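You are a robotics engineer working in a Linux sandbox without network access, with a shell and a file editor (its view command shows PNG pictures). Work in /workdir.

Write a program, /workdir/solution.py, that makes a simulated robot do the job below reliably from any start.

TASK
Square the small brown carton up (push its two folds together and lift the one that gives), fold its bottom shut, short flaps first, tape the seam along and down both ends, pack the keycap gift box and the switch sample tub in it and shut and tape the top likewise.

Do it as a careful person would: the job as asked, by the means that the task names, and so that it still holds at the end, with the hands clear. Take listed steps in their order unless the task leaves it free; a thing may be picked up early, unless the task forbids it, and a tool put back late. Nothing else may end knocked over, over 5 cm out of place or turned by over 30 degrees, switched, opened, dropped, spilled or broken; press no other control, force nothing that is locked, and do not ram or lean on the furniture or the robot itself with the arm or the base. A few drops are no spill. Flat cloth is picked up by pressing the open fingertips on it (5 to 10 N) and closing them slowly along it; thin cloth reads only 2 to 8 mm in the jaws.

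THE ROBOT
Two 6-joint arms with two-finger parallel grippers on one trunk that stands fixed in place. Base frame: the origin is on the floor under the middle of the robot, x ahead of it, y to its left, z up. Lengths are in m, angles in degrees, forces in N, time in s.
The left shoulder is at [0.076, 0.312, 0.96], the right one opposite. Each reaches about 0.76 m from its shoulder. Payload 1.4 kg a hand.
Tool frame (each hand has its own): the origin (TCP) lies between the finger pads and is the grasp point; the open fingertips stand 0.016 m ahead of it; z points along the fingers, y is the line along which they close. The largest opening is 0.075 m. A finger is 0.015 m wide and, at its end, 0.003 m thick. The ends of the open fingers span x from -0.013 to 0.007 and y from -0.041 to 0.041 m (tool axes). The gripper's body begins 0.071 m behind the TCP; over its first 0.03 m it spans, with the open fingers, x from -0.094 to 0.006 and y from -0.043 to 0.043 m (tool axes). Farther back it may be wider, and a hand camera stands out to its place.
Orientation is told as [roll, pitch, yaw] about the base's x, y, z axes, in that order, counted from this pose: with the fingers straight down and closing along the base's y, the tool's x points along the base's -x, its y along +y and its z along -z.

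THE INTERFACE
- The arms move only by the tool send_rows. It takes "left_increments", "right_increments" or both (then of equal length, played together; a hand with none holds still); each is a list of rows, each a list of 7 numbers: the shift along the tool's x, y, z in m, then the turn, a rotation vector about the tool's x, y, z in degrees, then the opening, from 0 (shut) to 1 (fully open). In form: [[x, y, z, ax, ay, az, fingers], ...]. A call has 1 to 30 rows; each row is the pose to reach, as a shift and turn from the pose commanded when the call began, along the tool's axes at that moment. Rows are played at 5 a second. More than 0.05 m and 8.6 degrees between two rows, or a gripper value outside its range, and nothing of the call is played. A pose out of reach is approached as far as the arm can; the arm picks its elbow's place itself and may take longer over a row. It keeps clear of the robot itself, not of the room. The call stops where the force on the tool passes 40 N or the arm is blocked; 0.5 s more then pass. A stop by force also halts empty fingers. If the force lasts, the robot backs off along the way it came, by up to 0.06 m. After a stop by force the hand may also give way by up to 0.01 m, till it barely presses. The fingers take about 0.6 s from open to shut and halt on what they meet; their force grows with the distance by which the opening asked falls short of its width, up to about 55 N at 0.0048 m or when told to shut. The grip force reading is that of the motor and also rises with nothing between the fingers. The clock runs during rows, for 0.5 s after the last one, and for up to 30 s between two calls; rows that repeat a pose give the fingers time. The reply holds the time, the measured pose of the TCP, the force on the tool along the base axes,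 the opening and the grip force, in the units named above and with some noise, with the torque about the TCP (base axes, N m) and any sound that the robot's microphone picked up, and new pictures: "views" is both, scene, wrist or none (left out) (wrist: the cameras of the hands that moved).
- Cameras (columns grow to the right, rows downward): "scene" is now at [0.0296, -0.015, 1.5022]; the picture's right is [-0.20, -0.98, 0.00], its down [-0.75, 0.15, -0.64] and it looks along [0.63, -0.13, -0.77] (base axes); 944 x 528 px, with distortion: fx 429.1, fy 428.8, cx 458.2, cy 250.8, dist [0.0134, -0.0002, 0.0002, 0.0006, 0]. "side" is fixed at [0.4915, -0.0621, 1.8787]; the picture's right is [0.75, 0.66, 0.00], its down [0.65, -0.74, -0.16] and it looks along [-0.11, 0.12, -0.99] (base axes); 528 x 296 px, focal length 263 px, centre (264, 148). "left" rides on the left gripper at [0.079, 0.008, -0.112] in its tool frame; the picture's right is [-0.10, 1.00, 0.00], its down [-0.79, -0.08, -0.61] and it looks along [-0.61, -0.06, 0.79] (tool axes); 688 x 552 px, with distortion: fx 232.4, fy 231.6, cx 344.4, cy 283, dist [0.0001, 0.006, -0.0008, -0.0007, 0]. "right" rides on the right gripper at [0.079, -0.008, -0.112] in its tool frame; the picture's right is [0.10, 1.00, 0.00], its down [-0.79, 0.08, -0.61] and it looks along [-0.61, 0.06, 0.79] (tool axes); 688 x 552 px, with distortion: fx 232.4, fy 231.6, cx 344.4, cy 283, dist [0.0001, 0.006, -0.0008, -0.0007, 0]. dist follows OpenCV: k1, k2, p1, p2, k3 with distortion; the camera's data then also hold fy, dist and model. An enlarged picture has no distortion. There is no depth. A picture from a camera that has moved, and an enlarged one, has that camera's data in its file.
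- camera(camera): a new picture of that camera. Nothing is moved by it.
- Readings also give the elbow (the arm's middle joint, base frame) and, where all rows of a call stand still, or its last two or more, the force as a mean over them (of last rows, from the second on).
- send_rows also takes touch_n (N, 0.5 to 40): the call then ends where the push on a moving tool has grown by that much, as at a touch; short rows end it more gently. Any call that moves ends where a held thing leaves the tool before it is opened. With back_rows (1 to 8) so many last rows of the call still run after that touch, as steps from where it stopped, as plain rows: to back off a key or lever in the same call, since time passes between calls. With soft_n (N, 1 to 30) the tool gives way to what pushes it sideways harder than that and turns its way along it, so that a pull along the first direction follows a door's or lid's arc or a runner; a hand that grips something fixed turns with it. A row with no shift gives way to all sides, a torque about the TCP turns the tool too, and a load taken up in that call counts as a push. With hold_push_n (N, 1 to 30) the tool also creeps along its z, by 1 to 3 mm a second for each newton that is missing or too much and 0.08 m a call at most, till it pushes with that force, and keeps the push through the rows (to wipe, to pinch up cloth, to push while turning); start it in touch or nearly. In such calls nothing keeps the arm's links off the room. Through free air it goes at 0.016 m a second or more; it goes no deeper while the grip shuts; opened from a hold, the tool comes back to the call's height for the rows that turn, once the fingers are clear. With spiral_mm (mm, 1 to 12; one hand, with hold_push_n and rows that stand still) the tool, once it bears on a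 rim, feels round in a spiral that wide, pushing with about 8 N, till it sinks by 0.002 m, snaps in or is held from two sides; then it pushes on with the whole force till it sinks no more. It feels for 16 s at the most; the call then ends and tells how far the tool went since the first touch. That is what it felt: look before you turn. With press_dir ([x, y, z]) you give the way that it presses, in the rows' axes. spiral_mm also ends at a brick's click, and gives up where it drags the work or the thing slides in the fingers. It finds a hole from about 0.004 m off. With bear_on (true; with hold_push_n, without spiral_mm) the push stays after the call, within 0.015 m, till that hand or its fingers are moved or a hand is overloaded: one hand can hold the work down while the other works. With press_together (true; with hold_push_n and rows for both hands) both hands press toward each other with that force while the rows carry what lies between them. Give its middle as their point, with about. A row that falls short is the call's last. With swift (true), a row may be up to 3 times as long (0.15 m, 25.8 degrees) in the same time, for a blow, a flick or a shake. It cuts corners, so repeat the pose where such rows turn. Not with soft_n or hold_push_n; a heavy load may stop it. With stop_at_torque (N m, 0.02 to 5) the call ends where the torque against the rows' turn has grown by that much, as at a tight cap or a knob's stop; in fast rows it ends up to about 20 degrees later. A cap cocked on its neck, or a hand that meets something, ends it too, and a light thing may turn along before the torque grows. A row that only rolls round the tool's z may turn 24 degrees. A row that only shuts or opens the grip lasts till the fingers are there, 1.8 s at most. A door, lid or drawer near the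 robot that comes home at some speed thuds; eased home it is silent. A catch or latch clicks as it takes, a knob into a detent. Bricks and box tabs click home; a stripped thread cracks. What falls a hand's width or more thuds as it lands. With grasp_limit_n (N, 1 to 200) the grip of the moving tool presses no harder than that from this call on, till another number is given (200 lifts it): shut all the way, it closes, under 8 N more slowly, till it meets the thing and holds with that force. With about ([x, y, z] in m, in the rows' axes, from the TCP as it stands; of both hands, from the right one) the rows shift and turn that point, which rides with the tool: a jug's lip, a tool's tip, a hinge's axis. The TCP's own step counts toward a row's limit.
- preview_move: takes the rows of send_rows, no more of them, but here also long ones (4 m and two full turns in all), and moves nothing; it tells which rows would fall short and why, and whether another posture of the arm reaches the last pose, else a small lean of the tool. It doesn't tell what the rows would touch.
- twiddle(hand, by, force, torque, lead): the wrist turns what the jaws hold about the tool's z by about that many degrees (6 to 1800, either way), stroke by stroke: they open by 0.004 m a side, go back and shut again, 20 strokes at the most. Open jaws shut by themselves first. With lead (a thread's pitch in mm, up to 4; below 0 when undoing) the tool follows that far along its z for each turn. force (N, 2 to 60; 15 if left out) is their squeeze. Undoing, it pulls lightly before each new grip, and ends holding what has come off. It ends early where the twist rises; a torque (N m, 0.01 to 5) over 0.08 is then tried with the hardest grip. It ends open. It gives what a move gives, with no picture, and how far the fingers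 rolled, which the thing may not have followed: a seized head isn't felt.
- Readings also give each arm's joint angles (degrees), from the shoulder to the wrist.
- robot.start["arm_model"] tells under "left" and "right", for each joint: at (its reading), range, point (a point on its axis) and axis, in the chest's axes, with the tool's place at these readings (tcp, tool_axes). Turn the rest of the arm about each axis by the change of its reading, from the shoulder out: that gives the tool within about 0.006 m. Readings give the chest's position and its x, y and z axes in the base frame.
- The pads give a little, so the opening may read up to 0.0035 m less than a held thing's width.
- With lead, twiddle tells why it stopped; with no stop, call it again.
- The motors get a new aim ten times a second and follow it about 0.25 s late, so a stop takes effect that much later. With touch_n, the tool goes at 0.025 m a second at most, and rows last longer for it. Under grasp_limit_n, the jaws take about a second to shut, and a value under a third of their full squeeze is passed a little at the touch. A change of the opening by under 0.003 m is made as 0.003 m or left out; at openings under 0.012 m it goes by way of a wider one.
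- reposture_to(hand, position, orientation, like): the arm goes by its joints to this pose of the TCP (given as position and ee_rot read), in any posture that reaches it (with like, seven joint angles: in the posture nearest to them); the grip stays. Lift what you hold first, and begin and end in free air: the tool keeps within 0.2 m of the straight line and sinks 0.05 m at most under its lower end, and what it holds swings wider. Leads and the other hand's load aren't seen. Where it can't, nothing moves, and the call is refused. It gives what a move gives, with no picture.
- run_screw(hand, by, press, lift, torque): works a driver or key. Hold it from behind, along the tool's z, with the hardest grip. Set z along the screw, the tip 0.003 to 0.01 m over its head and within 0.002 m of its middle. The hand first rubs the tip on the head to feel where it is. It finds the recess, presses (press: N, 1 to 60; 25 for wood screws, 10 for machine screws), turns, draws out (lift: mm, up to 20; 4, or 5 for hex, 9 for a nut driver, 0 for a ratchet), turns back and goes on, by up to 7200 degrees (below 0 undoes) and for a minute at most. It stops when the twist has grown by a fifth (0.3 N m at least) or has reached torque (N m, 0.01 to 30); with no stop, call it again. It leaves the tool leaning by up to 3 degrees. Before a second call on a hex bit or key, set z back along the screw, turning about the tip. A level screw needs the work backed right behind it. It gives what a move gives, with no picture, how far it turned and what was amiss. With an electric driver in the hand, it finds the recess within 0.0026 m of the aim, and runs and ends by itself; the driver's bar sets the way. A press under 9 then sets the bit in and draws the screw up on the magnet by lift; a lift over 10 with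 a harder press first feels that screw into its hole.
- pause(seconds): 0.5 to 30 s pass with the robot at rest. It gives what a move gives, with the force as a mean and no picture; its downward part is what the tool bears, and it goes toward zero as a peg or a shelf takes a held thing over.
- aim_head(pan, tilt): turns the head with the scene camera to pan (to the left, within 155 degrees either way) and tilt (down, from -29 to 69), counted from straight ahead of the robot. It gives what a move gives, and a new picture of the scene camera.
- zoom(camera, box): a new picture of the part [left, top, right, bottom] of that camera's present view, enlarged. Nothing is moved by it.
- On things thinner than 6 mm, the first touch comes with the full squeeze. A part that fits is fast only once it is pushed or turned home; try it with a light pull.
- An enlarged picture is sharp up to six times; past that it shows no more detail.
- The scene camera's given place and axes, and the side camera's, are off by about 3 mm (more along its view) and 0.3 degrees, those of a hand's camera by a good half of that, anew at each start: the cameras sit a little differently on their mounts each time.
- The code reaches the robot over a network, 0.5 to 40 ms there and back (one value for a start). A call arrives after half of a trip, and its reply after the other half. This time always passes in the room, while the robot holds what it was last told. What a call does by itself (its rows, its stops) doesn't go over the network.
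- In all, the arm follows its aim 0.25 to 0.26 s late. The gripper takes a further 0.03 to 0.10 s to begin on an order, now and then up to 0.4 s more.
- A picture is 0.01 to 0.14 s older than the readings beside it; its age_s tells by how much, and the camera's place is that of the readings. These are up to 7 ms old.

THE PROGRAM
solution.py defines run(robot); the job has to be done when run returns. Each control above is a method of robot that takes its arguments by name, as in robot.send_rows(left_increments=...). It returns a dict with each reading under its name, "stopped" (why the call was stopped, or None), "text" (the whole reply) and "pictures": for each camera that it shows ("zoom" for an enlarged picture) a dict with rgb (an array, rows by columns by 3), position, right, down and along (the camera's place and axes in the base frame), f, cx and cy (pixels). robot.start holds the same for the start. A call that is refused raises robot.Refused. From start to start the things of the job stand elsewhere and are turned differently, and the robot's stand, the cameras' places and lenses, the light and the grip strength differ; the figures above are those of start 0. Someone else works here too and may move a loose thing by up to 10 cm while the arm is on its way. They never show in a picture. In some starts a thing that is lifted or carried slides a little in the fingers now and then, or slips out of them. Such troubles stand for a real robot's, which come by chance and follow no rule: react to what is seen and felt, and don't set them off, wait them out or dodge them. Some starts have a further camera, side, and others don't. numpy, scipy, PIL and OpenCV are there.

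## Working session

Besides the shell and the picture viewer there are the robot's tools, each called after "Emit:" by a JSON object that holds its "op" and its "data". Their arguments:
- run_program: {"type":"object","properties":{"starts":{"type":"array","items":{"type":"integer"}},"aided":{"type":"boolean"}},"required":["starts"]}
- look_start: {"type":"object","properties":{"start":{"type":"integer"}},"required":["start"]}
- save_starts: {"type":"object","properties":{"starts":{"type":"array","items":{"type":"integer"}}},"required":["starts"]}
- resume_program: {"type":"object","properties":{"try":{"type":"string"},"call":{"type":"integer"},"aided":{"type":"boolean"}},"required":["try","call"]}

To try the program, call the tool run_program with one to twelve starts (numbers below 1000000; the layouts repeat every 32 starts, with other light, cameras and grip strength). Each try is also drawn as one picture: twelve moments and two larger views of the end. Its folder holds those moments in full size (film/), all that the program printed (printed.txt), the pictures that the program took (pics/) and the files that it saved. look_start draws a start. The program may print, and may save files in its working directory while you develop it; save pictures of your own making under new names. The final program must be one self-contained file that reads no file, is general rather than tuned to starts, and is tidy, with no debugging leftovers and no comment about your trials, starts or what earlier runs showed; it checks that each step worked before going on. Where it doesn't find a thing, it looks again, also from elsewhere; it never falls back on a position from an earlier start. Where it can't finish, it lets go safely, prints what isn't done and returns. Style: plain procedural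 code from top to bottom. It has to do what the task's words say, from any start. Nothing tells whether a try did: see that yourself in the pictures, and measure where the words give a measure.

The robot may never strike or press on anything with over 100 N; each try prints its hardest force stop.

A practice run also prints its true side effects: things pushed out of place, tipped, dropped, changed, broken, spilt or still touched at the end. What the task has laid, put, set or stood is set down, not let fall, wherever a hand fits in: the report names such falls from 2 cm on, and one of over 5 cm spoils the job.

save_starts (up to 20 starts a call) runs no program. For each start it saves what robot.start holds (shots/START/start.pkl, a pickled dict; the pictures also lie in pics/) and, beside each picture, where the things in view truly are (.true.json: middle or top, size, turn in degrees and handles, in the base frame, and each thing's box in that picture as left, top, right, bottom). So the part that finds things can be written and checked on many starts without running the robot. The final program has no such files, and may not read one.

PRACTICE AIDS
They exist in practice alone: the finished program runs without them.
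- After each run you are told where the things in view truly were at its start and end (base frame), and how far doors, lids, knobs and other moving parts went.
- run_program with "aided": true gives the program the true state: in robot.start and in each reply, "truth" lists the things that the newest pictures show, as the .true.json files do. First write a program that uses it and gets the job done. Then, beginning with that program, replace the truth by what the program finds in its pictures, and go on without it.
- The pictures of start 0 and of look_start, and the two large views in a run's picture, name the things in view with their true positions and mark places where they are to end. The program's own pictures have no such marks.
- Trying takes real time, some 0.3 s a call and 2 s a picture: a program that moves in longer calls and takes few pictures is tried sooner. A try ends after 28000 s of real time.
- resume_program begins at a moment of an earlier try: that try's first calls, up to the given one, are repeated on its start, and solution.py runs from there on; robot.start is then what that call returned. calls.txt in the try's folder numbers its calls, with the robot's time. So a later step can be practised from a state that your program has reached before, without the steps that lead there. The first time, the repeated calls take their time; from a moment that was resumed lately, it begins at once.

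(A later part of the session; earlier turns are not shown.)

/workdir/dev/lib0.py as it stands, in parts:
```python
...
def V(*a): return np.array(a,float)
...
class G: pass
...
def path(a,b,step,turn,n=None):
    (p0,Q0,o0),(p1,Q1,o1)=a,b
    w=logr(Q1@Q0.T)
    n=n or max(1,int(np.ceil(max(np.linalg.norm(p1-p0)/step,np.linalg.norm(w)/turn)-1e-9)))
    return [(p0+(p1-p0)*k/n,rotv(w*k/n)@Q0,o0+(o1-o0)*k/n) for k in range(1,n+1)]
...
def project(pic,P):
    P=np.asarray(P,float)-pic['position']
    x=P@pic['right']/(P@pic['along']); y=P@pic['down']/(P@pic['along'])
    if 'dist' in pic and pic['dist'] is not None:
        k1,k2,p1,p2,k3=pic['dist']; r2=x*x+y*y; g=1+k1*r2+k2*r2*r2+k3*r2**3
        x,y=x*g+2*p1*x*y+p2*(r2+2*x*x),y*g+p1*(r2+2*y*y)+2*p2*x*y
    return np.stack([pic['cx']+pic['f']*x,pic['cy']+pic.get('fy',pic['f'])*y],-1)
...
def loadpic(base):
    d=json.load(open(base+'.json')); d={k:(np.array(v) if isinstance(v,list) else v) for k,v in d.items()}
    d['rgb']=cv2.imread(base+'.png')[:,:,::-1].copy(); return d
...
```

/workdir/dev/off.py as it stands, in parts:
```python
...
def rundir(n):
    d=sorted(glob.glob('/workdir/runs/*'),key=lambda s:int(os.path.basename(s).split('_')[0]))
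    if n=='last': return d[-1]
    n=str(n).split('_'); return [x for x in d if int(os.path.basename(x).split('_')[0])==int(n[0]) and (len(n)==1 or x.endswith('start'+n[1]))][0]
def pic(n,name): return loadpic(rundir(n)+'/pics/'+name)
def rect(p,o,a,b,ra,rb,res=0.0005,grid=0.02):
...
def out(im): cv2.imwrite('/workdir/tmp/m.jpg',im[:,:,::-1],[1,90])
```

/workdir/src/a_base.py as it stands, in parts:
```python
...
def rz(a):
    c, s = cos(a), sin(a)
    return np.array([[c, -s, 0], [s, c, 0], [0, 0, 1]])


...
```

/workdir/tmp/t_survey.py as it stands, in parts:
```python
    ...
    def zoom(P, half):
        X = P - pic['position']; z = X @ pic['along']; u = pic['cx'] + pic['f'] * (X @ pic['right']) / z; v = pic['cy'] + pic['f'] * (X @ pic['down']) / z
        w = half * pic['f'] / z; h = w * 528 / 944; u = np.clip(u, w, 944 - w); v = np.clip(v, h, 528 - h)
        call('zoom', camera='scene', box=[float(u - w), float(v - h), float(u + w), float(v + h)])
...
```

Emit:
{"op": "run_program", "data": {"starts": [0,6,7,14,16,23,26,63,94,115], "aided": true}}

```text
start 0: the program crashed; ended at 6 s after 4 calls; force stops 0; side effects: none; picture: runs/060_start0/film.png
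truly, at the start (base frame, m): small brown carton middle [0.525, -0.057, 0.742], turned -105.0 degrees; keycap gift box middle [0.503, 0.188, 0.758], turned -30.0 degrees; small brown carton inside top [0.482, -0.045, 0.818], turned -105.0 degrees; switch sample tub middle [0.381, 0.189, 0.761], turned 99.0 degrees; folded green t-shirt middle [0.486, 0.564, 0.77], turned -89.0 degrees; folded green t-shirt middle [0.483, 0.555, 0.75], turned -91.0 degrees; teal tape gun middle [0.527, -0.454, 0.769], turned 11.0 degrees; small brown carton right bottom flap middle [0.394, -0.213, 0.744], turned to -0.0 degrees (shut 90.0, open 0.0); small brown carton back bottom flap middle [0.399, -0.178, 0.751], turned to 0.0 degrees (shut 90.0, open 0.0); small brown carton back wall middle [0.485, -0.202, 0.751], turned to 178.0 degrees (shut 90.0, open 0.0); small brown carton right top flap middle [0.558, -0.258, 0.744], turned to -0.0 degrees (shut 90.0, open 0.0)
truly, at the end (base frame, m): small brown carton middle [0.525, -0.057, 0.742], turned -105.0 degrees; keycap gift box middle [0.503, 0.188, 0.758], turned -30.0 degrees; small brown carton inside top [0.482, -0.045, 0.818], turned -105.0 degrees; switch sample tub middle [0.381, 0.189, 0.761], turned 99.0 degrees; folded green t-shirt middle [0.486, 0.564, 0.77], turned -89.0 degrees; folded green t-shirt middle [0.483, 0.555, 0.75], turned -91.0 degrees
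truly, parts that move: small brown carton right bottom flap turns from 90 (shut) to 0 (open) degrees: -0 at the start, -0 to -0 on the way, -0 at the end; small brown carton back bottom flap turns from 90 (shut) to 0 (open) degrees: 0 at the start, 0 to 0 on the way, 0 at the end; small brown carton back wall turns from 90 (shut) to 0 (open) degrees: 178 at the start, 178 to 178 on the way, 178 at the end; small brown carton right top flap turns from 90 (shut) to 0 (open) degrees: -0 at the start, -0 to -0 on the way, -0 at the end
Traceback (most recent call last):
  File "solution.py", line 390, in run
    zoom(np.array(T['small brown carton back wall']['centre']) + vec(0, 0.07, 0), 0.4)
                  ~^^^^^^^^^^^^^^^^^^^^^^^^^^^^^^^^
KeyError: 'small brown carton back wall'

start 6: the program crashed; ended at 7 s after 4 calls; force stops 0; side effects: none; picture: runs/060_start6/film.png
truly, at the start (base frame, m): small brown carton middle [0.492, -0.089, 0.742], turned -73.0 degrees; keycap gift box middle [0.525, 0.163, 0.758], turned -159.0 degrees; small brown carton inside top [0.45, -0.102, 0.818], turned -73.0 degrees; switch sample tub middle [0.67, 0.019, 0.761], turned 27.0 degrees; small brown carton front bottom flap middle [0.407, -0.115, 0.742], turned to 0.0 degrees (shut 90.0, open 0.0); small brown carton left bottom flap middle [0.401, -0.08, 0.748], turned to 0.0 degrees (shut 90.0, open 0.0); small brown carton back bottom flap middle [0.451, -0.259, 0.751], turned to 0.0 degrees (shut 90.0, open 0.0); small brown carton left wall middle [0.482, -0.056, 0.748], turned to 2.0 degrees (shut 90.0, open 0.0); small brown carton back wall middle [0.536, -0.233, 0.751], turned to 178.0 degrees (shut 90.0, open 0.0); small brown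 carton left top flap middle [0.564, -0.031, 0.748], turned to 0.0 degrees (shut 90.0, open 0.0); small brown carton front top flap middle [0.578, -0.064, 0.742], turned to 0.0 degrees (shut 90.0, open 0.0); small brown carton back top flap middle [0.621, -0.207, 0.751], turned to 0.0 degrees (shut 90.0, open 0.0); folded green t-shirt middle [0.536, 0.414, 0.77], turned -89.0 degrees; folded green t-shirt middle [0.533, 0.405, 0.75], turned -91.0 degrees
truly, at the end (base frame, m): small brown carton middle [0.492, -0.089, 0.742], turned -73.0 degrees; keycap gift box middle [0.525, 0.163, 0.758], turned -159.0 degrees; small brown carton inside top [0.45, -0.102, 0.818], turned -73.0 degrees; switch sample tub middle [0.67, 0.019, 0.761], turned 27.0 degrees
truly, parts that move: small brown carton front bottom flap turns from 90 (shut) to 0 (open) degrees: 0 at the start, 0 to 0 on the way, 0 at the end; small brown carton left bottom flap turns from 90 (shut) to 0 (open) degrees: 0 at the start, 0 to 0 on the way, 0 at the end; small brown carton back bottom flap turns from 90 (shut) to 0 (open) degrees: 0 at the start, 0 to 0 on the way, 0 at the end; small brown carton left wall turns from 90 (shut) to 0 (open) degrees: 2 at the start, 2 to 2 on the way, 2 at the end; small brown carton back wall turns from 90 (shut) to 0 (open) degrees: 178 at the start, 178 to 178 on the way, 178 at the end; small brown carton left top flap turns from 90 (shut) to 0 (open) degrees: 0 at the start, 0 to 0 on the way, 0 at the end; small brown carton front top flap turns from 90 (shut) to 0 (open) degrees: 0 at the start, 0 to 0 on the way, 0 at the end; small brown carton back top flap turns from 90 (shut) to 0 (open) degrees: 0 at the start, 0 to 0 on the way, 0 at the end
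Traceback (most recent call last):
  File "solution.py", line 390, in run
    zoom(np.array(T['small brown carton back wall']['centre']) + vec(0, 0.07, 0), 0.4)
                  ~^^^^^^^^^^^^^^^^^^^^^^^^^^^^^^^^
KeyError: 'small brown carton back wall'

start 7: the program crashed; ended at 6 s after 4 calls; force stops 0; side effects: none; picture: runs/060_start7/film.png
truly, at the start (base frame, m): small brown carton middle [0.534, -0.09, 0.742], turned -104.0 degrees; keycap gift box middle [0.633, 0.107, 0.758], turned 120.0 degrees; small brown carton inside top [0.491, -0.079, 0.818], turned -104.0 degrees; switch sample tub middle [0.523, 0.134, 0.761], turned -35.0 degrees; small brown carton right bottom flap middle [0.406, -0.248, 0.744], turned to -0.0 degrees (shut 90.0, open 0.0); folded green t-shirt middle [0.536, 0.514, 0.77], turned -89.0 degrees; small brown carton back bottom flap middle [0.411, -0.213, 0.751], turned to 0.0 degrees (shut 90.0, open 0.0); folded green t-shirt middle [0.533, 0.505, 0.75], turned -91.0 degrees; small brown carton back wall middle [0.497, -0.235, 0.751], turned to 178.0 degrees (shut 90.0, open 0.0); teal tape gun middle [0.649, -0.515, 0.769], turned 4.0 degrees; small brown carton right top flap middle [0.571, -0.29, 0.744], turned to -0.0 degrees (shut 90.0, open 0.0); small brown carton back top flap middle [0.583, -0.257, 0.751], turned to 0.0 degrees (shut 90.0, open 0.0)
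truly, at the end (base frame, m): small brown carton middle [0.534, -0.09, 0.742], turned -104.0 degrees; keycap gift box middle [0.633, 0.107, 0.758], turned 120.0 degrees; small brown carton inside top [0.491, -0.079, 0.818], turned -104.0 degrees; switch sample tub middle [0.523, 0.134, 0.761], turned -35.0 degrees; folded green t-shirt middle [0.536, 0.514, 0.77], turned -89.0 degrees; folded green t-shirt middle [0.533, 0.505, 0.75], turned -91.0 degrees
truly, parts that move: small brown carton right bottom flap turns from 90 (shut) to 0 (open) degrees: -0 at the start, -0 to -0 on the way, -0 at the end; small brown carton back bottom flap turns from 90 (shut) to 0 (open) degrees: 0 at the start, 0 to 0 on the way, 0 at the end; small brown carton back wall turns from 90 (shut) to 0 (open) degrees: 178 at the start, 178 to 178 on the way, 178 at the end; small brown carton right top flap turns from 90 (shut) to 0 (open) degrees: -0 at the start, -0 to -0 on the way, -0 at the end; small brown carton back top flap turns from 90 (shut) to 0 (open) degrees: 0 at the start, 0 to 0 on the way, 0 at the end
Traceback (most recent call last):
  File "solution.py", line 390, in run
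    zoom(np.array(T['small brown carton back wall']['centre']) + vec(0, 0.07, 0), 0.4)
                  ~^^^^^^^^^^^^^^^^^^^^^^^^^^^^^^^^
KeyError: 'small brown carton back wall'

start 14: the program crashed; ended at 8 s after 4 calls; force stops 0; side effects: none; picture: runs/060_start14/film.png
truly, at the start (base frame, m): small brown carton middle [0.405, -0.125, 0.742], turned -90.0 degrees; keycap gift box middle [0.445, 0.097, 0.758], turned -132.0 degrees; small brown carton inside top [0.36, -0.125, 0.818], turned -90.0 degrees; switch sample tub middle [0.281, 0.104, 0.761], turned 153.0 degrees; small brown carton back bottom flap middle [0.316, -0.275, 0.751], turned to 0.0 degrees (shut 90.0, open 0.0); small brown carton left bottom flap middle [0.32, -0.09, 0.748], turned to 0.0 degrees (shut 90.0, open 0.0); small brown carton back wall middle [0.405, -0.275, 0.751], turned to 178.0 degrees (shut 90.0, open 0.0); small brown carton front bottom flap middle [0.316, -0.125, 0.742], turned to 0.0 degrees (shut 90.0, open 0.0); small brown carton left wall middle [0.405, -0.09, 0.748], turned to 2.0 degrees (shut 90.0, open 0.0); small brown carton back top flap middle [0.494, -0.275, 0.751], turned to 0.0 degrees (shut 90.0, open 0.0); small brown carton left top flap middle [0.49, -0.09, 0.748], turned to 0.0 degrees (shut 90.0, open 0.0); small brown carton front top flap middle [0.494, -0.125, 0.742], turned to 0.0 degrees (shut 90.0, open 0.0); macro pad leaflet middle [0.671, -0.25, 0.873], turned 90.0 degrees; folded green t-shirt middle [0.386, 0.464, 0.77], turned -89.0 degrees; teal tape gun middle [0.444, -0.541, 0.769], turned 10.0 degrees; folded green t-shirt middle [0.383, 0.455, 0.75], turned -91.0 degrees
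truly, at the end (base frame, m): small brown carton middle [0.405, -0.125, 0.742], turned -90.0 degrees; keycap gift box middle [0.445, 0.097, 0.758], turned -132.0 degrees; small brown carton inside top [0.36, -0.125, 0.818], turned -90.0 degrees; switch sample tub middle [0.281, 0.104, 0.761], turned 153.0 degrees; folded green t-shirt middle [0.386, 0.464, 0.77], turned -89.0 degrees; folded green t-shirt middle [0.383, 0.455, 0.75], turned -91.0 degrees; teal tape gun middle [0.444, -0.541, 0.769], turned 10.0 degrees; small brown carton right bottom flap middle [0.32, -0.31, 0.744], turned to -0.0 degrees (shut 90.0, open 0.0); small brown carton back bottom flap middle [0.316, -0.275, 0.751], turned to 0.0 degrees (shut 90.0, open 0.0)
truly, parts that move: small brown carton back bottom flap turns from 90 (shut) to 0 (open) degrees: 0 at the start, 0 to 0 on the way, 0 at the end; small brown carton left bottom flap turns from 90 (shut) to 0 (open) degrees: 0 at the start, 0 to 0 on the way, 0 at the end; small brown carton back wall turns from 90 (shut) to 0 (open) degrees: 178 at the start, 178 to 178 on the way, 178 at the end; small brown carton front bottom flap turns from 90 (shut) to 0 (open) degrees: 0 at the start, 0 to 0 on the way, 0 at the end; small brown carton left wall turns from 90 (shut) to 0 (open) degrees: 2 at the start, 2 to 2 on the way, 2 at the end; small brown carton back top flap turns from 90 (shut) to 0 (open) degrees: 0 at the start, 0 to 0 on the way, 0 at the end; small brown carton left top flap turns from 90 (shut) to 0 (open) degrees: 0 at the start, 0 to 0 on the way, 0 at the end; small brown carton front top flap turns from 90 (shut) to 0 (open) degrees: 0 at the start, 0 to 0 on the way, 0 at the end
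Traceback (most recent call last):
  File "solution.py", line 390, in run
    zoom(np.array(T['small brown carton back wall']['centre']) + vec(0, 0.07, 0), 0.4)
                  ~^^^^^^^^^^^^^^^^^^^^^^^^^^^^^^^^
KeyError: 'small brown carton back wall'

start 16: the program ran to its end; ended at 6 s after 7 calls; force stops 0; side effects: none; picture: runs/060_start16/film.png
truly, at the start (base frame, m): small brown carton middle [0.381, -0.238, 0.742], turned -84.0 degrees; keycap gift box middle [0.4, -0.067, 0.758], turned 170.0 degrees; small brown carton inside top [0.337, -0.242, 0.818], turned -84.0 degrees; switch sample tub middle [0.543, -0.009, 0.761], turned -24.0 degrees; folded green t-shirt middle [0.386, 0.414, 0.77], turned -89.0 degrees; folded green t-shirt middle [0.383, 0.405, 0.75], turned -91.0 degrees; small brown carton back bottom flap middle [0.307, -0.396, 0.751], turned to 0.0 degrees (shut 90.0, open 0.0); small brown carton back wall middle [0.396, -0.387, 0.751], turned to 178.0 degrees (shut 90.0, open 0.0); small brown carton back top flap middle [0.484, -0.378, 0.751], turned to 0.0 degrees (shut 90.0, open 0.0); small brown carton front bottom flap middle [0.293, -0.246, 0.742], turned to 0.0 degrees (shut 90.0, open 0.0); small brown carton left bottom flap middle [0.293, -0.211, 0.748], turned to 0.0 degrees (shut 90.0, open 0.0); small brown carton left wall middle [0.378, -0.203, 0.748], turned to 2.0 degrees (shut 90.0, open 0.0); teal tape gun middle [0.462, -0.605, 0.769], turned -3.0 degrees; small brown carton front top flap middle [0.47, -0.229, 0.742], turned to 0.0 degrees (shut 90.0, open 0.0); small brown carton left top flap middle [0.462, -0.195, 0.748], turned to 0.0 degrees (shut 90.0, open 0.0); mould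 leaflet middle [0.671, 0.26, 0.873], turned 90.0 degrees
truly, at the end (base frame, m): small brown carton middle [0.381, -0.238, 0.742], turned -84.0 degrees; keycap gift box middle [0.4, -0.067, 0.758], turned 170.0 degrees; small brown carton inside top [0.337, -0.242, 0.818], turned -84.0 degrees; switch sample tub middle [0.543, -0.009, 0.761], turned -24.0 degrees; small brown carton back bottom flap middle [0.307, -0.396, 0.751], turned to 0.0 degrees (shut 90.0, open 0.0); folded green t-shirt middle [0.386, 0.414, 0.77], turned -89.0 degrees; folded green t-shirt middle [0.383, 0.405, 0.75], turned -91.0 degrees; small brown carton back wall middle [0.396, -0.387, 0.751], turned to 178.0 degrees (shut 90.0, open 0.0); teal tape gun middle [0.462, -0.605, 0.769], turned -3.0 degrees; green t-shirt middle [0.454, 0.75, 0.742], its own corners (two of the hem, then the upper outer ends) [[0.272, 0.615, 0.742], [0.272, 0.884, 0.745], [0.542, 0.959, 0.743], [0.542, 0.541, 0.743]], the middle of its top edge [0.615, 0.75, 0.742], 100% lying open
truly, parts that move: small brown carton back bottom flap turns from 90 (shut) to 0 (open) degrees: 0 at the start, 0 to 0 on the way, 0 at the end; small brown carton back wall turns from 90 (shut) to 0 (open) degrees: 178 at the start, 178 to 178 on the way, 178 at the end; small brown carton back top flap turns from 90 (shut) to 0 (open) degrees: 0 at the start, 0 to 0 on the way, 0 at the end; small brown carton front bottom flap turns from 90 (shut) to 0 (open) degrees: 0 at the start, 0 to 0 on the way, 0 at the end; small brown carton left bottom flap turns from 90 (shut) to 0 (open) degrees: 0 at the start, 0 to 0 on the way, 0 at the end; small brown carton left wall turns from 90 (shut) to 0 (open) degrees: 2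 at the start, 2 to 2 on the way, 2 at the end; small brown carton front top flap turns from 90 (shut) to 0 (open) degrees: 0 at the start, 0 to 0 on the way, 0 at the end; small brown carton left top flap turns from 90 (shut) to 0 (open) degrees: 0 at the start, 0 to 0 on the way, 0 at the end

start 23: the program crashed; ended at 6 s after 4 calls; force stops 0; side effects: none; picture: runs/060_start23/film.png
truly, at the start (base frame, m): small brown carton middle [0.455, 0.025, 0.742], turned -90.0 degrees; keycap gift box middle [0.38, 0.306, 0.758], turned 168.0 degrees; small brown carton inside top [0.41, 0.025, 0.818], turned -90.0 degrees; switch sample tub middle [0.421, 0.221, 0.761], turned -16.0 degrees; folded green t-shirt middle [0.436, 0.614, 0.77], turned -89.0 degrees; folded green t-shirt middle [0.433, 0.605, 0.75], turned -91.0 degrees; teal tape gun middle [0.494, -0.391, 0.769], turned 10.0 degrees; small brown carton right bottom flap middle [0.37, -0.16, 0.744], turned to -0.0 degrees (shut 90.0, open 0.0); small brown carton back bottom flap middle [0.366, -0.125, 0.751], turned to 0.0 degrees (shut 90.0, open 0.0); small brown carton right wall middle [0.455, -0.16, 0.744], turned to 2.0 degrees (shut 90.0, open 0.0); small brown carton back wall middle [0.455, -0.125, 0.751], turned to 178.0 degrees (shut 90.0, open 0.0); small brown carton back top flap middle [0.544, -0.125, 0.751], turned to 0.0 degrees (shut 90.0, open 0.0)
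truly, at the end (base frame, m): small brown carton middle [0.455, 0.025, 0.742], turned -90.0 degrees; keycap gift box middle [0.38, 0.306, 0.758], turned 168.0 degrees; small brown carton inside top [0.41, 0.025, 0.818], turned -90.0 degrees; switch sample tub middle [0.421, 0.221, 0.761], turned -16.0 degrees; folded green t-shirt middle [0.436, 0.614, 0.77], turned -89.0 degrees; folded green t-shirt middle [0.433, 0.605, 0.75], turned -91.0 degrees
truly, parts that move: small brown carton right bottom flap turns from 90 (shut) to 0 (open) degrees: -0 at the start, -0 to -0 on the way, -0 at the end; small brown carton back bottom flap turns from 90 (shut) to 0 (open) degrees: 0 at the start, 0 to 0 on the way, 0 at the end; small brown carton right wall turns from 90 (shut) to 0 (open) degrees: 2 at the start, 2 to 2 on the way, 2 at the end; small brown carton back wall turns from 90 (shut) to 0 (open) degrees: 178 at the start, 178 to 178 on the way, 178 at the end; small brown carton back top flap turns from 90 (shut) to 0 (open) degrees: 0 at the start, 0 to 0 on the way, 0 at the end
Traceback (most recent call last):
  File "solution.py", line 390, in run
    zoom(np.array(T['small brown carton back wall']['centre']) + vec(0, 0.07, 0), 0.4)
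                  ~^^^^^^^^^^^^^^^^^^^^^^^^^^^^^^^^
KeyError: 'small brown carton back wall'

start 26: the program crashed; ended at 7 s after 4 calls; force stops 0; side effects: none; picture: runs/060_start26/film.png
truly, at the start (base frame, m): small brown carton middle [0.483, -0.162, 0.742], turned -85.0 degrees; keycap gift box middle [0.346, 0.038, 0.758], turned -98.0 degrees; small brown carton inside top [0.439, -0.166, 0.818], turned -85.0 degrees; switch sample tub middle [0.455, 0.142, 0.761], turned 70.0 degrees; folded green t-shirt middle [0.436, 0.414, 0.77], turned -89.0 degrees; small brown carton front bottom flap middle [0.395, -0.17, 0.742], turned to 0.0 degrees (shut 90.0, open 0.0); small brown carton left bottom flap middle [0.396, -0.134, 0.748], turned to 0.0 degrees (shut 90.0, open 0.0); folded green t-shirt middle [0.433, 0.405, 0.75], turned -91.0 degrees; small brown carton back bottom flap middle [0.408, -0.319, 0.751], turned to 0.0 degrees (shut 90.0, open 0.0); small brown carton left wall middle [0.48, -0.127, 0.748], turned to 2.0 degrees (shut 90.0, open 0.0); small brown carton back wall middle [0.496, -0.311, 0.751], turned to 178.0 degrees (shut 90.0, open 0.0); small brown carton left top flap middle [0.565, -0.12, 0.748], turned to 0.0 degrees (shut 90.0, open 0.0); small brown carton front top flap middle [0.572, -0.154, 0.742], turned to 0.0 degrees (shut 90.0, open 0.0); small brown carton back top flap middle [0.585, -0.304, 0.751], turned to 0.0 degrees (shut 90.0, open 0.0); green t-shirt middle [0.504, 0.75, 0.742], its own corners (two of the hem, then the upper outer ends) [[0.322, 0.615, 0.742], [0.322, 0.884, 0.745], [0.592, 0.959, 0.743], [0.592, 0.541, 0.743]], the middle of its top edge [0.665, 0.75,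 0.742], 100% lying open; macro pad leaflet middle [0.721, -0.3, 0.873], turned 90.0 degrees
truly, at the end (base frame, m): small brown carton middle [0.483, -0.162, 0.742], turned -85.0 degrees; keycap gift box middle [0.346, 0.038, 0.758], turned -98.0 degrees; small brown carton inside top [0.439, -0.166, 0.818], turned -85.0 degrees; switch sample tub middle [0.455, 0.142, 0.761], turned 70.0 degrees; folded green t-shirt middle [0.436, 0.414, 0.77], turned -89.0 degrees; folded green t-shirt middle [0.433, 0.405, 0.75], turned -91.0 degrees; small brown carton right bottom flap middle [0.415, -0.354, 0.744], turned to -0.0 degrees (shut 90.0, open 0.0); teal tape gun middle [0.508, -0.607, 0.769], turned -1.0 degrees; small brown carton back bottom flap middle [0.408, -0.319, 0.751], turned to 0.0 degrees (shut 90.0, open 0.0)
truly, parts that move: small brown carton front bottom flap turns from 90 (shut) to 0 (open) degrees: 0 at the start, 0 to 0 on the way, 0 at the end; small brown carton left bottom flap turns from 90 (shut) to 0 (open) degrees: 0 at the start, 0 to 0 on the way, 0 at the end; small brown carton back bottom flap turns from 90 (shut) to 0 (open) degrees: 0 at the start, 0 to 0 on the way, 0 at the end; small brown carton left wall turns from 90 (shut) to 0 (open) degrees: 2 at the start, 2 to 2 on the way, 2 at the end; small brown carton back wall turns from 90 (shut) to 0 (open) degrees: 178 at the start, 178 to 178 on the way, 178 at the end; small brown carton left top flap turns from 90 (shut) to 0 (open) degrees: 0 at the start, 0 to 0 on the way, 0 at the end; small brown carton front top flap turns from 90 (shut) to 0 (open) degrees: 0 at the start, 0 to 0 on the way, 0 at the end; small brown carton back top flap turns from 90 (shut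) to 0 (open) degrees: 0 at the start, 0 to 0 on the way, 0 at the end
Traceback (most recent call last):
  File "solution.py", line 390, in run
    zoom(np.array(T['small brown carton back wall']['centre']) + vec(0, 0.07, 0), 0.4)
                  ~^^^^^^^^^^^^^^^^^^^^^^^^^^^^^^^^
KeyError: 'small brown carton back wall'

start 63: the program crashed; ended at 7 s after 4 calls; force stops 0; side effects: none; picture: runs/060_start63/film.png
truly, at the start (base frame, m): small brown carton middle [0.486, -0.192, 0.742], turned -90.0 degrees; keycap gift box middle [0.556, 0.095, 0.758], turned 47.0 degrees; small brown carton inside top [0.442, -0.192, 0.818], turned -90.0 degrees; switch sample tub middle [0.489, -0.021, 0.761], turned 127.0 degrees; small brown carton front bottom flap middle [0.398, -0.192, 0.742], turned to 0.0 degrees (shut 90.0, open 0.0); small brown carton left bottom flap middle [0.402, -0.157, 0.748], turned to 0.0 degrees (shut 90.0, open 0.0); small brown carton back bottom flap middle [0.397, -0.342, 0.751], turned to 0.0 degrees (shut 90.0, open 0.0); small brown carton left wall middle [0.487, -0.157, 0.748], turned to 2.0 degrees (shut 90.0, open 0.0); folded green t-shirt middle [0.536, 0.414, 0.77], turned -89.0 degrees; small brown carton back wall middle [0.486, -0.342, 0.751], turned to 178.0 degrees (shut 90.0, open 0.0); folded green t-shirt middle [0.533, 0.405, 0.75], turned -91.0 degrees; small brown carton left top flap middle [0.571, -0.158, 0.748], turned to 0.0 degrees (shut 90.0, open 0.0); small brown carton front top flap middle [0.575, -0.193, 0.742], turned to 0.0 degrees (shut 90.0, open 0.0); small brown carton back top flap middle [0.575, -0.343, 0.751], turned to 0.0 degrees (shut 90.0, open 0.0)
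truly, at the end (base frame, m): small brown carton middle [0.486, -0.192, 0.742], turned -90.0 degrees; keycap gift box middle [0.556, 0.095, 0.758], turned 47.0 degrees; small brown carton inside top [0.442, -0.192, 0.818], turned -90.0 degrees; switch sample tub middle [0.489, -0.021, 0.761], turned 127.0 degrees; small brown carton right bottom flap middle [0.401, -0.377, 0.744], turned to -0.0 degrees (shut 90.0, open 0.0); small brown carton back bottom flap middle [0.397, -0.342, 0.751], turned to 0.0 degrees (shut 90.0, open 0.0)
truly, parts that move: small brown carton front bottom flap turns from 90 (shut) to 0 (open) degrees: 0 at the start, 0 to 0 on the way, 0 at the end; small brown carton left bottom flap turns from 90 (shut) to 0 (open) degrees: 0 at the start, 0 to 0 on the way, 0 at the end; small brown carton back bottom flap turns from 90 (shut) to 0 (open) degrees: 0 at the start, 0 to 0 on the way, 0 at the end; small brown carton left wall turns from 90 (shut) to 0 (open) degrees: 2 at the start, 2 to 2 on the way, 2 at the end; small brown carton back wall turns from 90 (shut) to 0 (open) degrees: 178 at the start, 178 to 178 on the way, 178 at the end; small brown carton left top flap turns from 90 (shut) to 0 (open) degrees: 0 at the start, 0 to 0 on the way, 0 at the end; small brown carton front top flap turns from 90 (shut) to 0 (open) degrees: 0 at the start, 0 to 0 on the way, 0 at the end; small brown carton back top flap turns from 90 (shut) to 0 (open) degrees: 0 at the start, 0 to 0 on the way, 0 at the end
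Traceback (most recent call last):
  File "solution.py", line 390, in run
    zoom(np.array(T['small brown carton back wall']['centre']) + vec(0, 0.07, 0), 0.4)
                  ~^^^^^^^^^^^^^^^^^^^^^^^^^^^^^^^^
KeyError: 'small brown carton back wall'

start 94: the program crashed; ended at 8 s after 4 calls; force stops 0; side effects: none; picture: runs/060_start94/film.png
truly, at the start (base frame, m): small brown carton middle [0.353, -0.05, 0.742], turned -72.0 degrees; keycap gift box middle [0.328, 0.211, 0.758], turned 102.0 degrees; small brown carton inside top [0.311, -0.064, 0.818], turned -72.0 degrees; switch sample tub middle [0.52, 0.062, 0.761], turned 52.0 degrees; small brown carton back bottom flap middle [0.316, -0.22, 0.751], turned to 0.0 degrees (shut 90.0, open 0.0); small brown carton front bottom flap middle [0.269, -0.078, 0.742], turned to 0.0 degrees (shut 90.0, open 0.0); small brown carton back wall middle [0.4, -0.193, 0.751], turned to 178.0 degrees (shut 90.0, open 0.0); small brown carton left bottom flap middle [0.261, -0.043, 0.748], turned to 0.0 degrees (shut 90.0, open 0.0); small brown carton left wall middle [0.342, -0.017, 0.748], turned to 2.0 degrees (shut 90.0, open 0.0); small brown carton left top flap middle [0.423, 0.01, 0.748], turned to 0.0 degrees (shut 90.0, open 0.0); small brown carton back top flap middle [0.484, -0.165, 0.751], turned to 0.0 degrees (shut 90.0, open 0.0); small brown carton front top flap middle [0.437, -0.022, 0.742], turned to 0.0 degrees (shut 90.0, open 0.0); macro pad leaflet middle [0.671, -0.15, 0.873], turned 90.0 degrees; mould leaflet middle [0.671, 0.41, 0.873], turned 90.0 degrees; folded green t-shirt middle [0.386, 0.564, 0.77], turned -89.0 degrees; folded green t-shirt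 middle [0.383, 0.555, 0.75], turned -91.0 degrees
truly, at the end (base frame, m): small brown carton middle [0.353, -0.05, 0.742], turned -72.0 degrees; keycap gift box middle [0.328, 0.211, 0.758], turned 102.0 degrees; small brown carton inside top [0.311, -0.064, 0.818], turned -72.0 degrees; switch sample tub middle [0.52, 0.062, 0.761], turned 52.0 degrees; folded green t-shirt middle [0.386, 0.564, 0.77], turned -89.0 degrees; folded green t-shirt middle [0.383, 0.555, 0.75], turned -91.0 degrees; teal tape gun middle [0.492, -0.476, 0.769], turned 13.0 degrees; small brown carton right bottom flap middle [0.33, -0.253, 0.744], turned to -0.0 degrees (shut 90.0, open 0.0)
truly, parts that move: small brown carton back bottom flap turns from 90 (shut) to 0 (open) degrees: 0 at the start, 0 to 0 on the way, 0 at the end; small brown carton front bottom flap turns from 90 (shut) to 0 (open) degrees: 0 at the start, 0 to 0 on the way, 0 at the end; small brown carton back wall turns from 90 (shut) to 0 (open) degrees: 178 at the start, 178 to 178 on the way, 178 at the end; small brown carton left bottom flap turns from 90 (shut) to 0 (open) degrees: 0 at the start, 0 to 0 on the way, 0 at the end; small brown carton left wall turns from 90 (shut) to 0 (open) degrees: 2 at the start, 2 to 2 on the way, 2 at the end; small brown carton left top flap turns from 90 (shut) to 0 (open) degrees: 0 at the start, 0 to 0 on the way, 0 at the end; small brown carton back top flap turns from 90 (shut) to 0 (open) degrees: 0 at the start, 0 to 0 on the way, 0 at the end; small brown carton front top flap turns from 90 (shut) to 0 (open) degrees: 0 at the start, 0 to 0 on the way, 0 at the end
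Traceback (most recent call last):
  File "solution.py", line 390, in run
    zoom(np.array(T['small brown carton back wall']['centre']) + vec(0, 0.07, 0), 0.4)
                  ~^^^^^^^^^^^^^^^^^^^^^^^^^^^^^^^^
KeyError: 'small brown carton back wall'

start 115: the program crashed; ended at 6 s after 4 calls; force stops 0; side effects: none; picture: runs/060_start115/film.png
truly, at the start (base frame, m): small brown carton middle [0.435, -0.097, 0.742], turned -88.0 degrees; keycap gift box middle [0.432, 0.155, 0.758], turned 126.0 degrees; small brown carton inside top [0.39, -0.099, 0.818], turned -88.0 degrees; switch sample tub middle [0.293, 0.189, 0.761], turned 29.0 degrees; folded green t-shirt middle [0.386, 0.514, 0.77], turned -89.0 degrees; folded green t-shirt middle [0.383, 0.505, 0.75], turned -91.0 degrees; teal tape gun middle [0.443, -0.511, 0.769], turned 15.0 degrees; small brown carton right bottom flap middle [0.358, -0.286, 0.744], turned to -0.0 degrees (shut 90.0, open 0.0); small brown carton back bottom flap middle [0.352, -0.251, 0.751], turned to 0.0 degrees (shut 90.0, open 0.0); small brown carton right wall middle [0.443, -0.282, 0.744], turned to 2.0 degrees (shut 90.0, open 0.0); small brown carton back wall middle [0.441, -0.247, 0.751], turned to 178.0 degrees (shut 90.0, open 0.0); small brown carton back top flap middle [0.53, -0.243, 0.751], turned to 0.0 degrees (shut 90.0, open 0.0)
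truly, at the end (base frame, m): small brown carton middle [0.435, -0.097, 0.742], turned -88.0 degrees; keycap gift box middle [0.432, 0.155, 0.758], turned 126.0 degrees; small brown carton inside top [0.39, -0.099, 0.818], turned -88.0 degrees; switch sample tub middle [0.293, 0.189, 0.761], turned 29.0 degrees; folded green t-shirt middle [0.386, 0.514, 0.77], turned -89.0 degrees; folded green t-shirt middle [0.383, 0.505, 0.75], turned -91.0 degrees; teal tape gun middle [0.443, -0.511, 0.769], turned 15.0 degrees
truly, parts that move: small brown carton right bottom flap turns from 90 (shut) to 0 (open) degrees: -0 at the start, -0 to -0 on the way, -0 at the end; small brown carton back bottom flap turns from 90 (shut) to 0 (open) degrees: 0 at the start, 0 to 0 on the way, 0 at the end; small brown carton right wall turns from 90 (shut) to 0 (open) degrees: 2 at the start, 2 to 2 on the way, 2 at the end; small brown carton back wall turns from 90 (shut) to 0 (open) degrees: 178 at the start, 178 to 178 on the way, 178 at the end; small brown carton back top flap turns from 90 (shut) to 0 (open) degrees: 0 at the start, 0 to 0 on the way, 0 at the end
Traceback (most recent call last):
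  File "solution.py", line 390, in run
    zoom(np.array(T['small brown carton back wall']['centre']) + vec(0, 0.07, 0), 0.4)
                  ~^^^^^^^^^^^^^^^^^^^^^^^^^^^^^^^^
KeyError: 'small brown carton back wall'
```

```bash
cd /workdir/dev; python3 - <<'E'
import glob,cv2,numpy as np
ims=[cv2.resize(cv2.imread(sorted(glob.glob(d+'/pics/*zoom.png'))[0]),(630,350),interpolation=cv2.INTER_AREA) for d in sorted(glob.glob('/workdir/runs/060_*'))]
ims.append(cv2.resize(cv2.imread(sorted(glob.glob('/workdir/runs/060_start23/pics/*scene.png'))[-1]),(630,350)))
ims.append(cv2.resize(cv2.imread(sorted(glob.glob('/workdir/runs/060_start26/pics/*scene.png'))[-1]),(630,350)))
cv2.imwrite('/workdir/tmp/m.jpg',np.vstack([np.hstack(ims[i:i+3]) for i in range(0,12,3)]),[1,90])
print([d[-8:] for d in sorted(glob.glob('/workdir/runs/060_*'))])
E
```

```text
['0_start0', 'start115', '_start14', '_start16', '_start23', '_start26', '0_start6', '_start63', '0_start7', '_start94']
```

View /workdir/tmp/m.jpg

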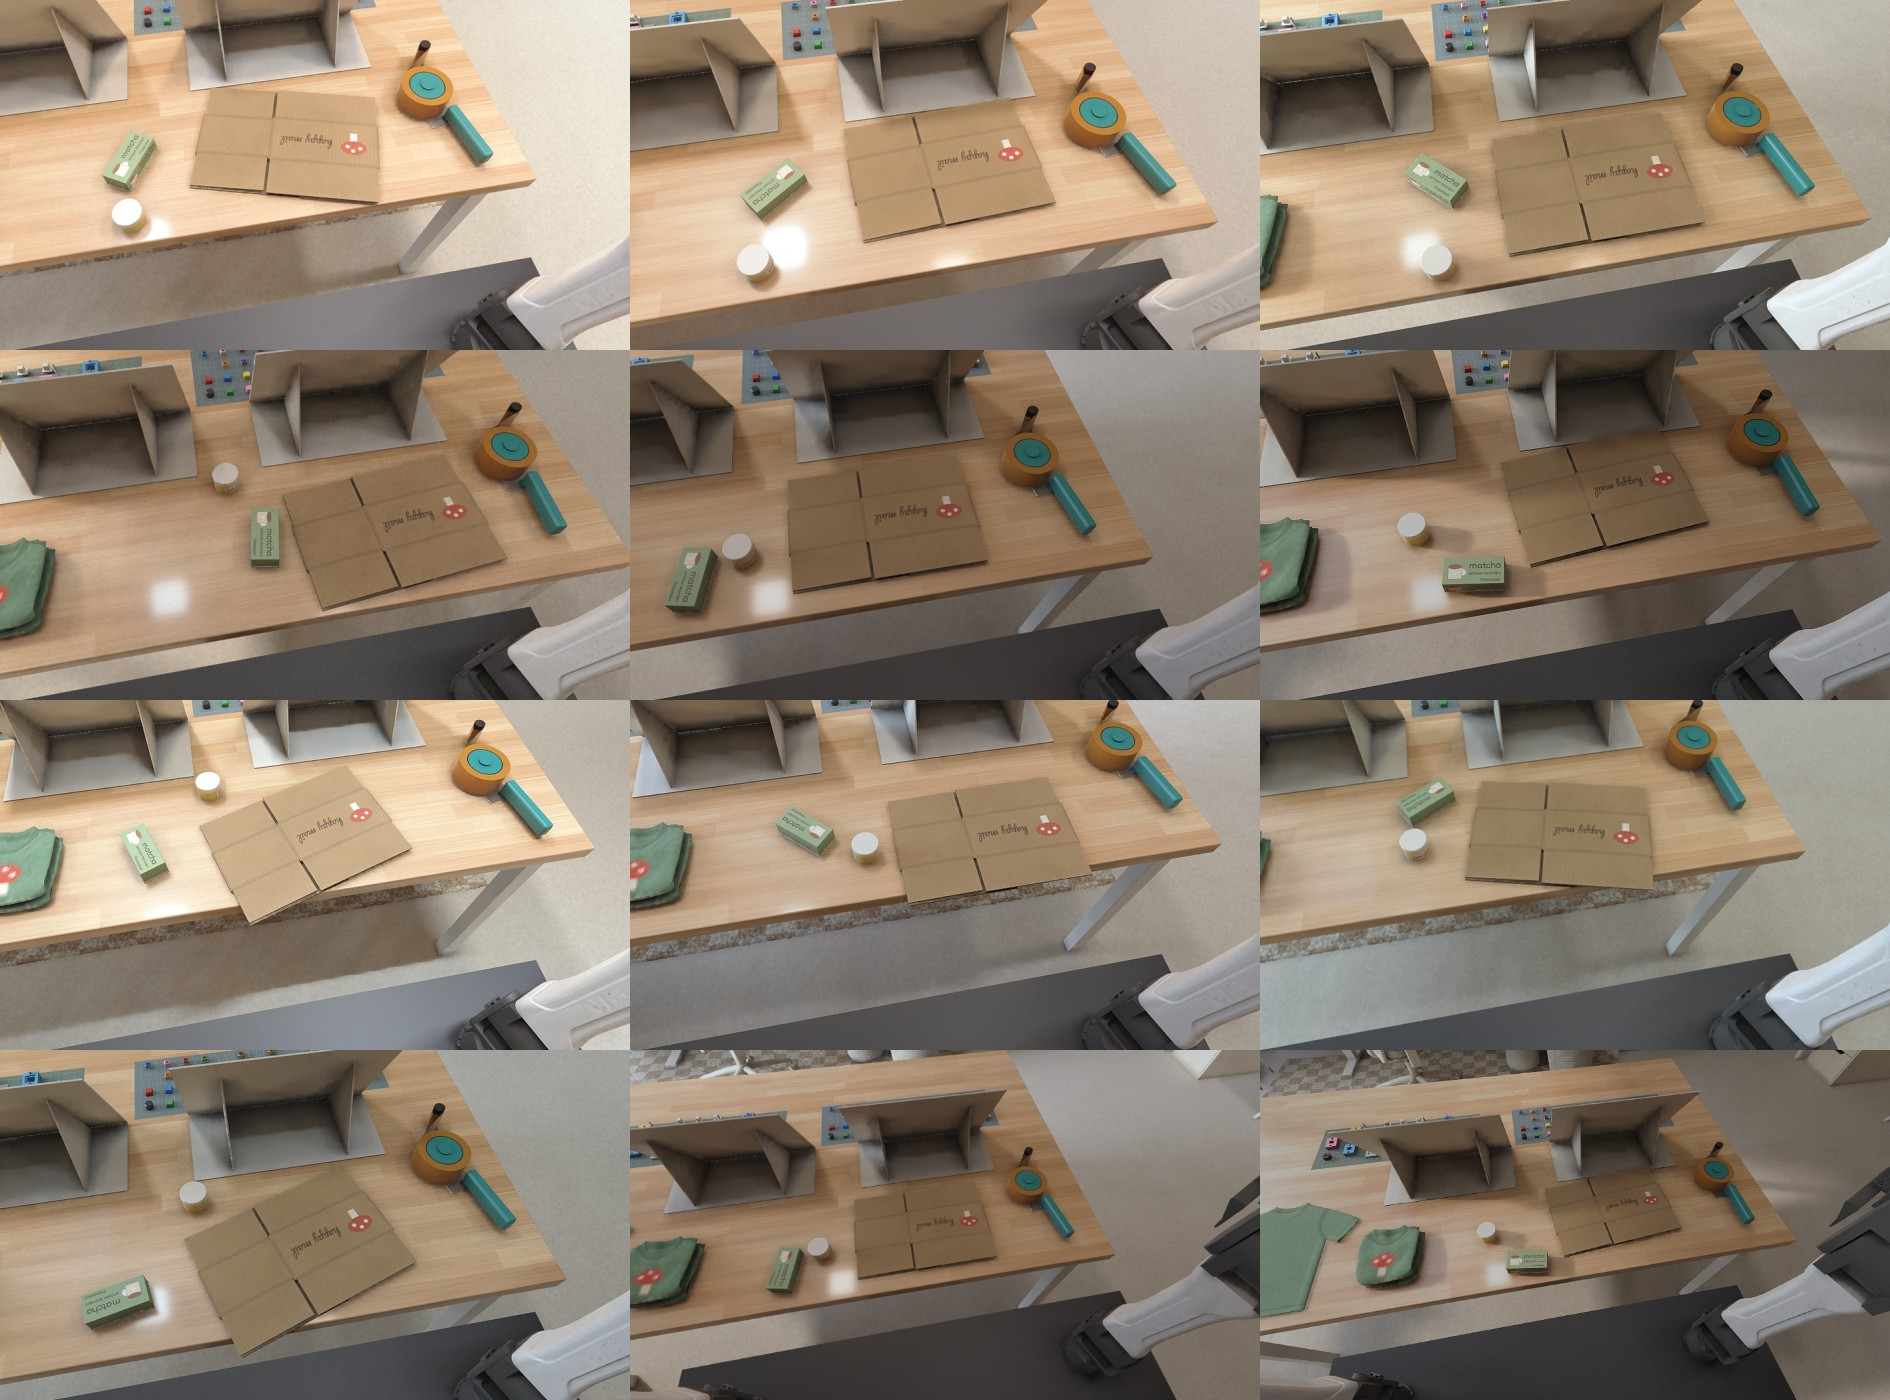

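```bash
cd /workdir/dev; cat > data.py <<'E'
from off import *
def truth0(s):
    T={}
    for f in glob.glob(f'/workdir/shots/{s%32}/pics/*.true.json'): T.update({t['name']:t for t in json.load(open(f))['things']})
    return T
GUN={6:None,26:(0.508,-0.607,-1),30:(0.492,-0.476,13),19:(0.443,-0.511,15)}
def wides():
    for d in sorted(glob.glob('/workdir/runs/060_*')):
        s=int(d.split('start')[-1]); T=truth0(s); g=GUN.get(s%32)
        if g: T['teal tape gun']=dict(centre=[g[0],g[1],0.769],yaw=g[2])
        yield s,loadpic(sorted(glob.glob(d+'/pics/*zoom.png'))[0][:-4]),T
E
cat > ../tmp/a.py <<'E'
import sys; sys.path.insert(0,'/workdir/dev')
from data import *
ims=[]
for s,p,T in wides():
    L=np.log(cv2.GaussianBlur(p['rgb'].astype(np.float32),(0,0),1.5)+4); F=np.dstack([L[...,1],L[...,0]-L[...,1],L[...,1]-L[...,2]])
    def col(P): u=project(p,P).round().astype(int).clip(0,[943,520]); return F[u[...,1],u[...,0]].reshape(-1,3)
    def patch(c,yaw,a,b,z,o=(0,0)): g=np.stack(np.meshgrid(np.linspace(-a,a,9)+o[0],np.linspace(-b,b,9)+o[1],[0]),-1); return col(V(c[0],c[1],z)+g@rz(yaw).T)
    w=np.median(patch((0.47,0.0),0,0.08,0.45,0.74),0); t=T['small brown carton']; e=[x for x in T.values() if 'folded' in x['name']][0]['centre'][0]-0.154
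    W=np.vstack([patch((e+0.03,0.05),0,0.015,0.25,0.74),patch((e+0.31,0.1),0,0.015,0.15,0.74)]); w=np.median(W,0)
    f=lambda X:' '.join(f'{x:+.2f}' for x in np.median(X,0)-w); sd=lambda X:'/'.join(f'{x:.2f}' for x in 1.5*np.median(abs(X-np.median(X,0)),0)[1:])
    C=patch(t['centre'],t['yaw'],0.16,0.1,0.75,(0.075,0)); b=T['keycap gift box']; u=T['switch sample tub']; g=T.get('teal tape gun')
    print(s,'wood',w.round(2),sd(W),'| carton',f(C),sd(C),'| box',f(patch(b['centre'],b['yaw'],0.045,0.02,0.776)),'| lid',f(patch(u['centre'],0,0.012,0.012,0.782)),*(('| teal',f(patch(g['centre'],g['yaw'],0.012,0.012,0.794,(0.036,0.009))),'| or',f(patch(g['centre'],g['yaw'],0.003,0.01,0.79,(-0.009,0.009)))) if g else ()))
p=pic('60_16',sorted(os.path.basename(f)[:-4] for f in glob.glob(rundir('60_16')+'/pics/*zoom.png'))[-1]); G=rz(-3)
out(np.hstack([rect(p,V(0.462,-0.605,z),G[:,0],G[:,1],(-0.17,0.19),(-0.12,0.1),0.0005,0.02) for z in (0.785,0.797)]))
E
python3 ../tmp/a.py
```

```text
0 wood [5.31 0.16 0.19] 0.05/0.06 | carton -0.17 +0.03 +0.07 0.00/0.01 | box +0.04 -0.22 +0.01 | lid +0.24 -0.16 -0.18 | teal -0.15 -0.82 -0.17 | or -0.26 +0.20 +0.52Traceback (most recent call last):
  File "/workdir/dev/../tmp/a.py", line 8, in <module>
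    w=np.median(patch((0.47,0.0),0,0.08,0.45,0.74),0); t=T['small brown carton']; e=[x for x in T.values() if 'folded' in x['name']][0]['centre'][0]-0.154
                                                                                                                          ~^^^^^^^^
KeyError: 'name'
```

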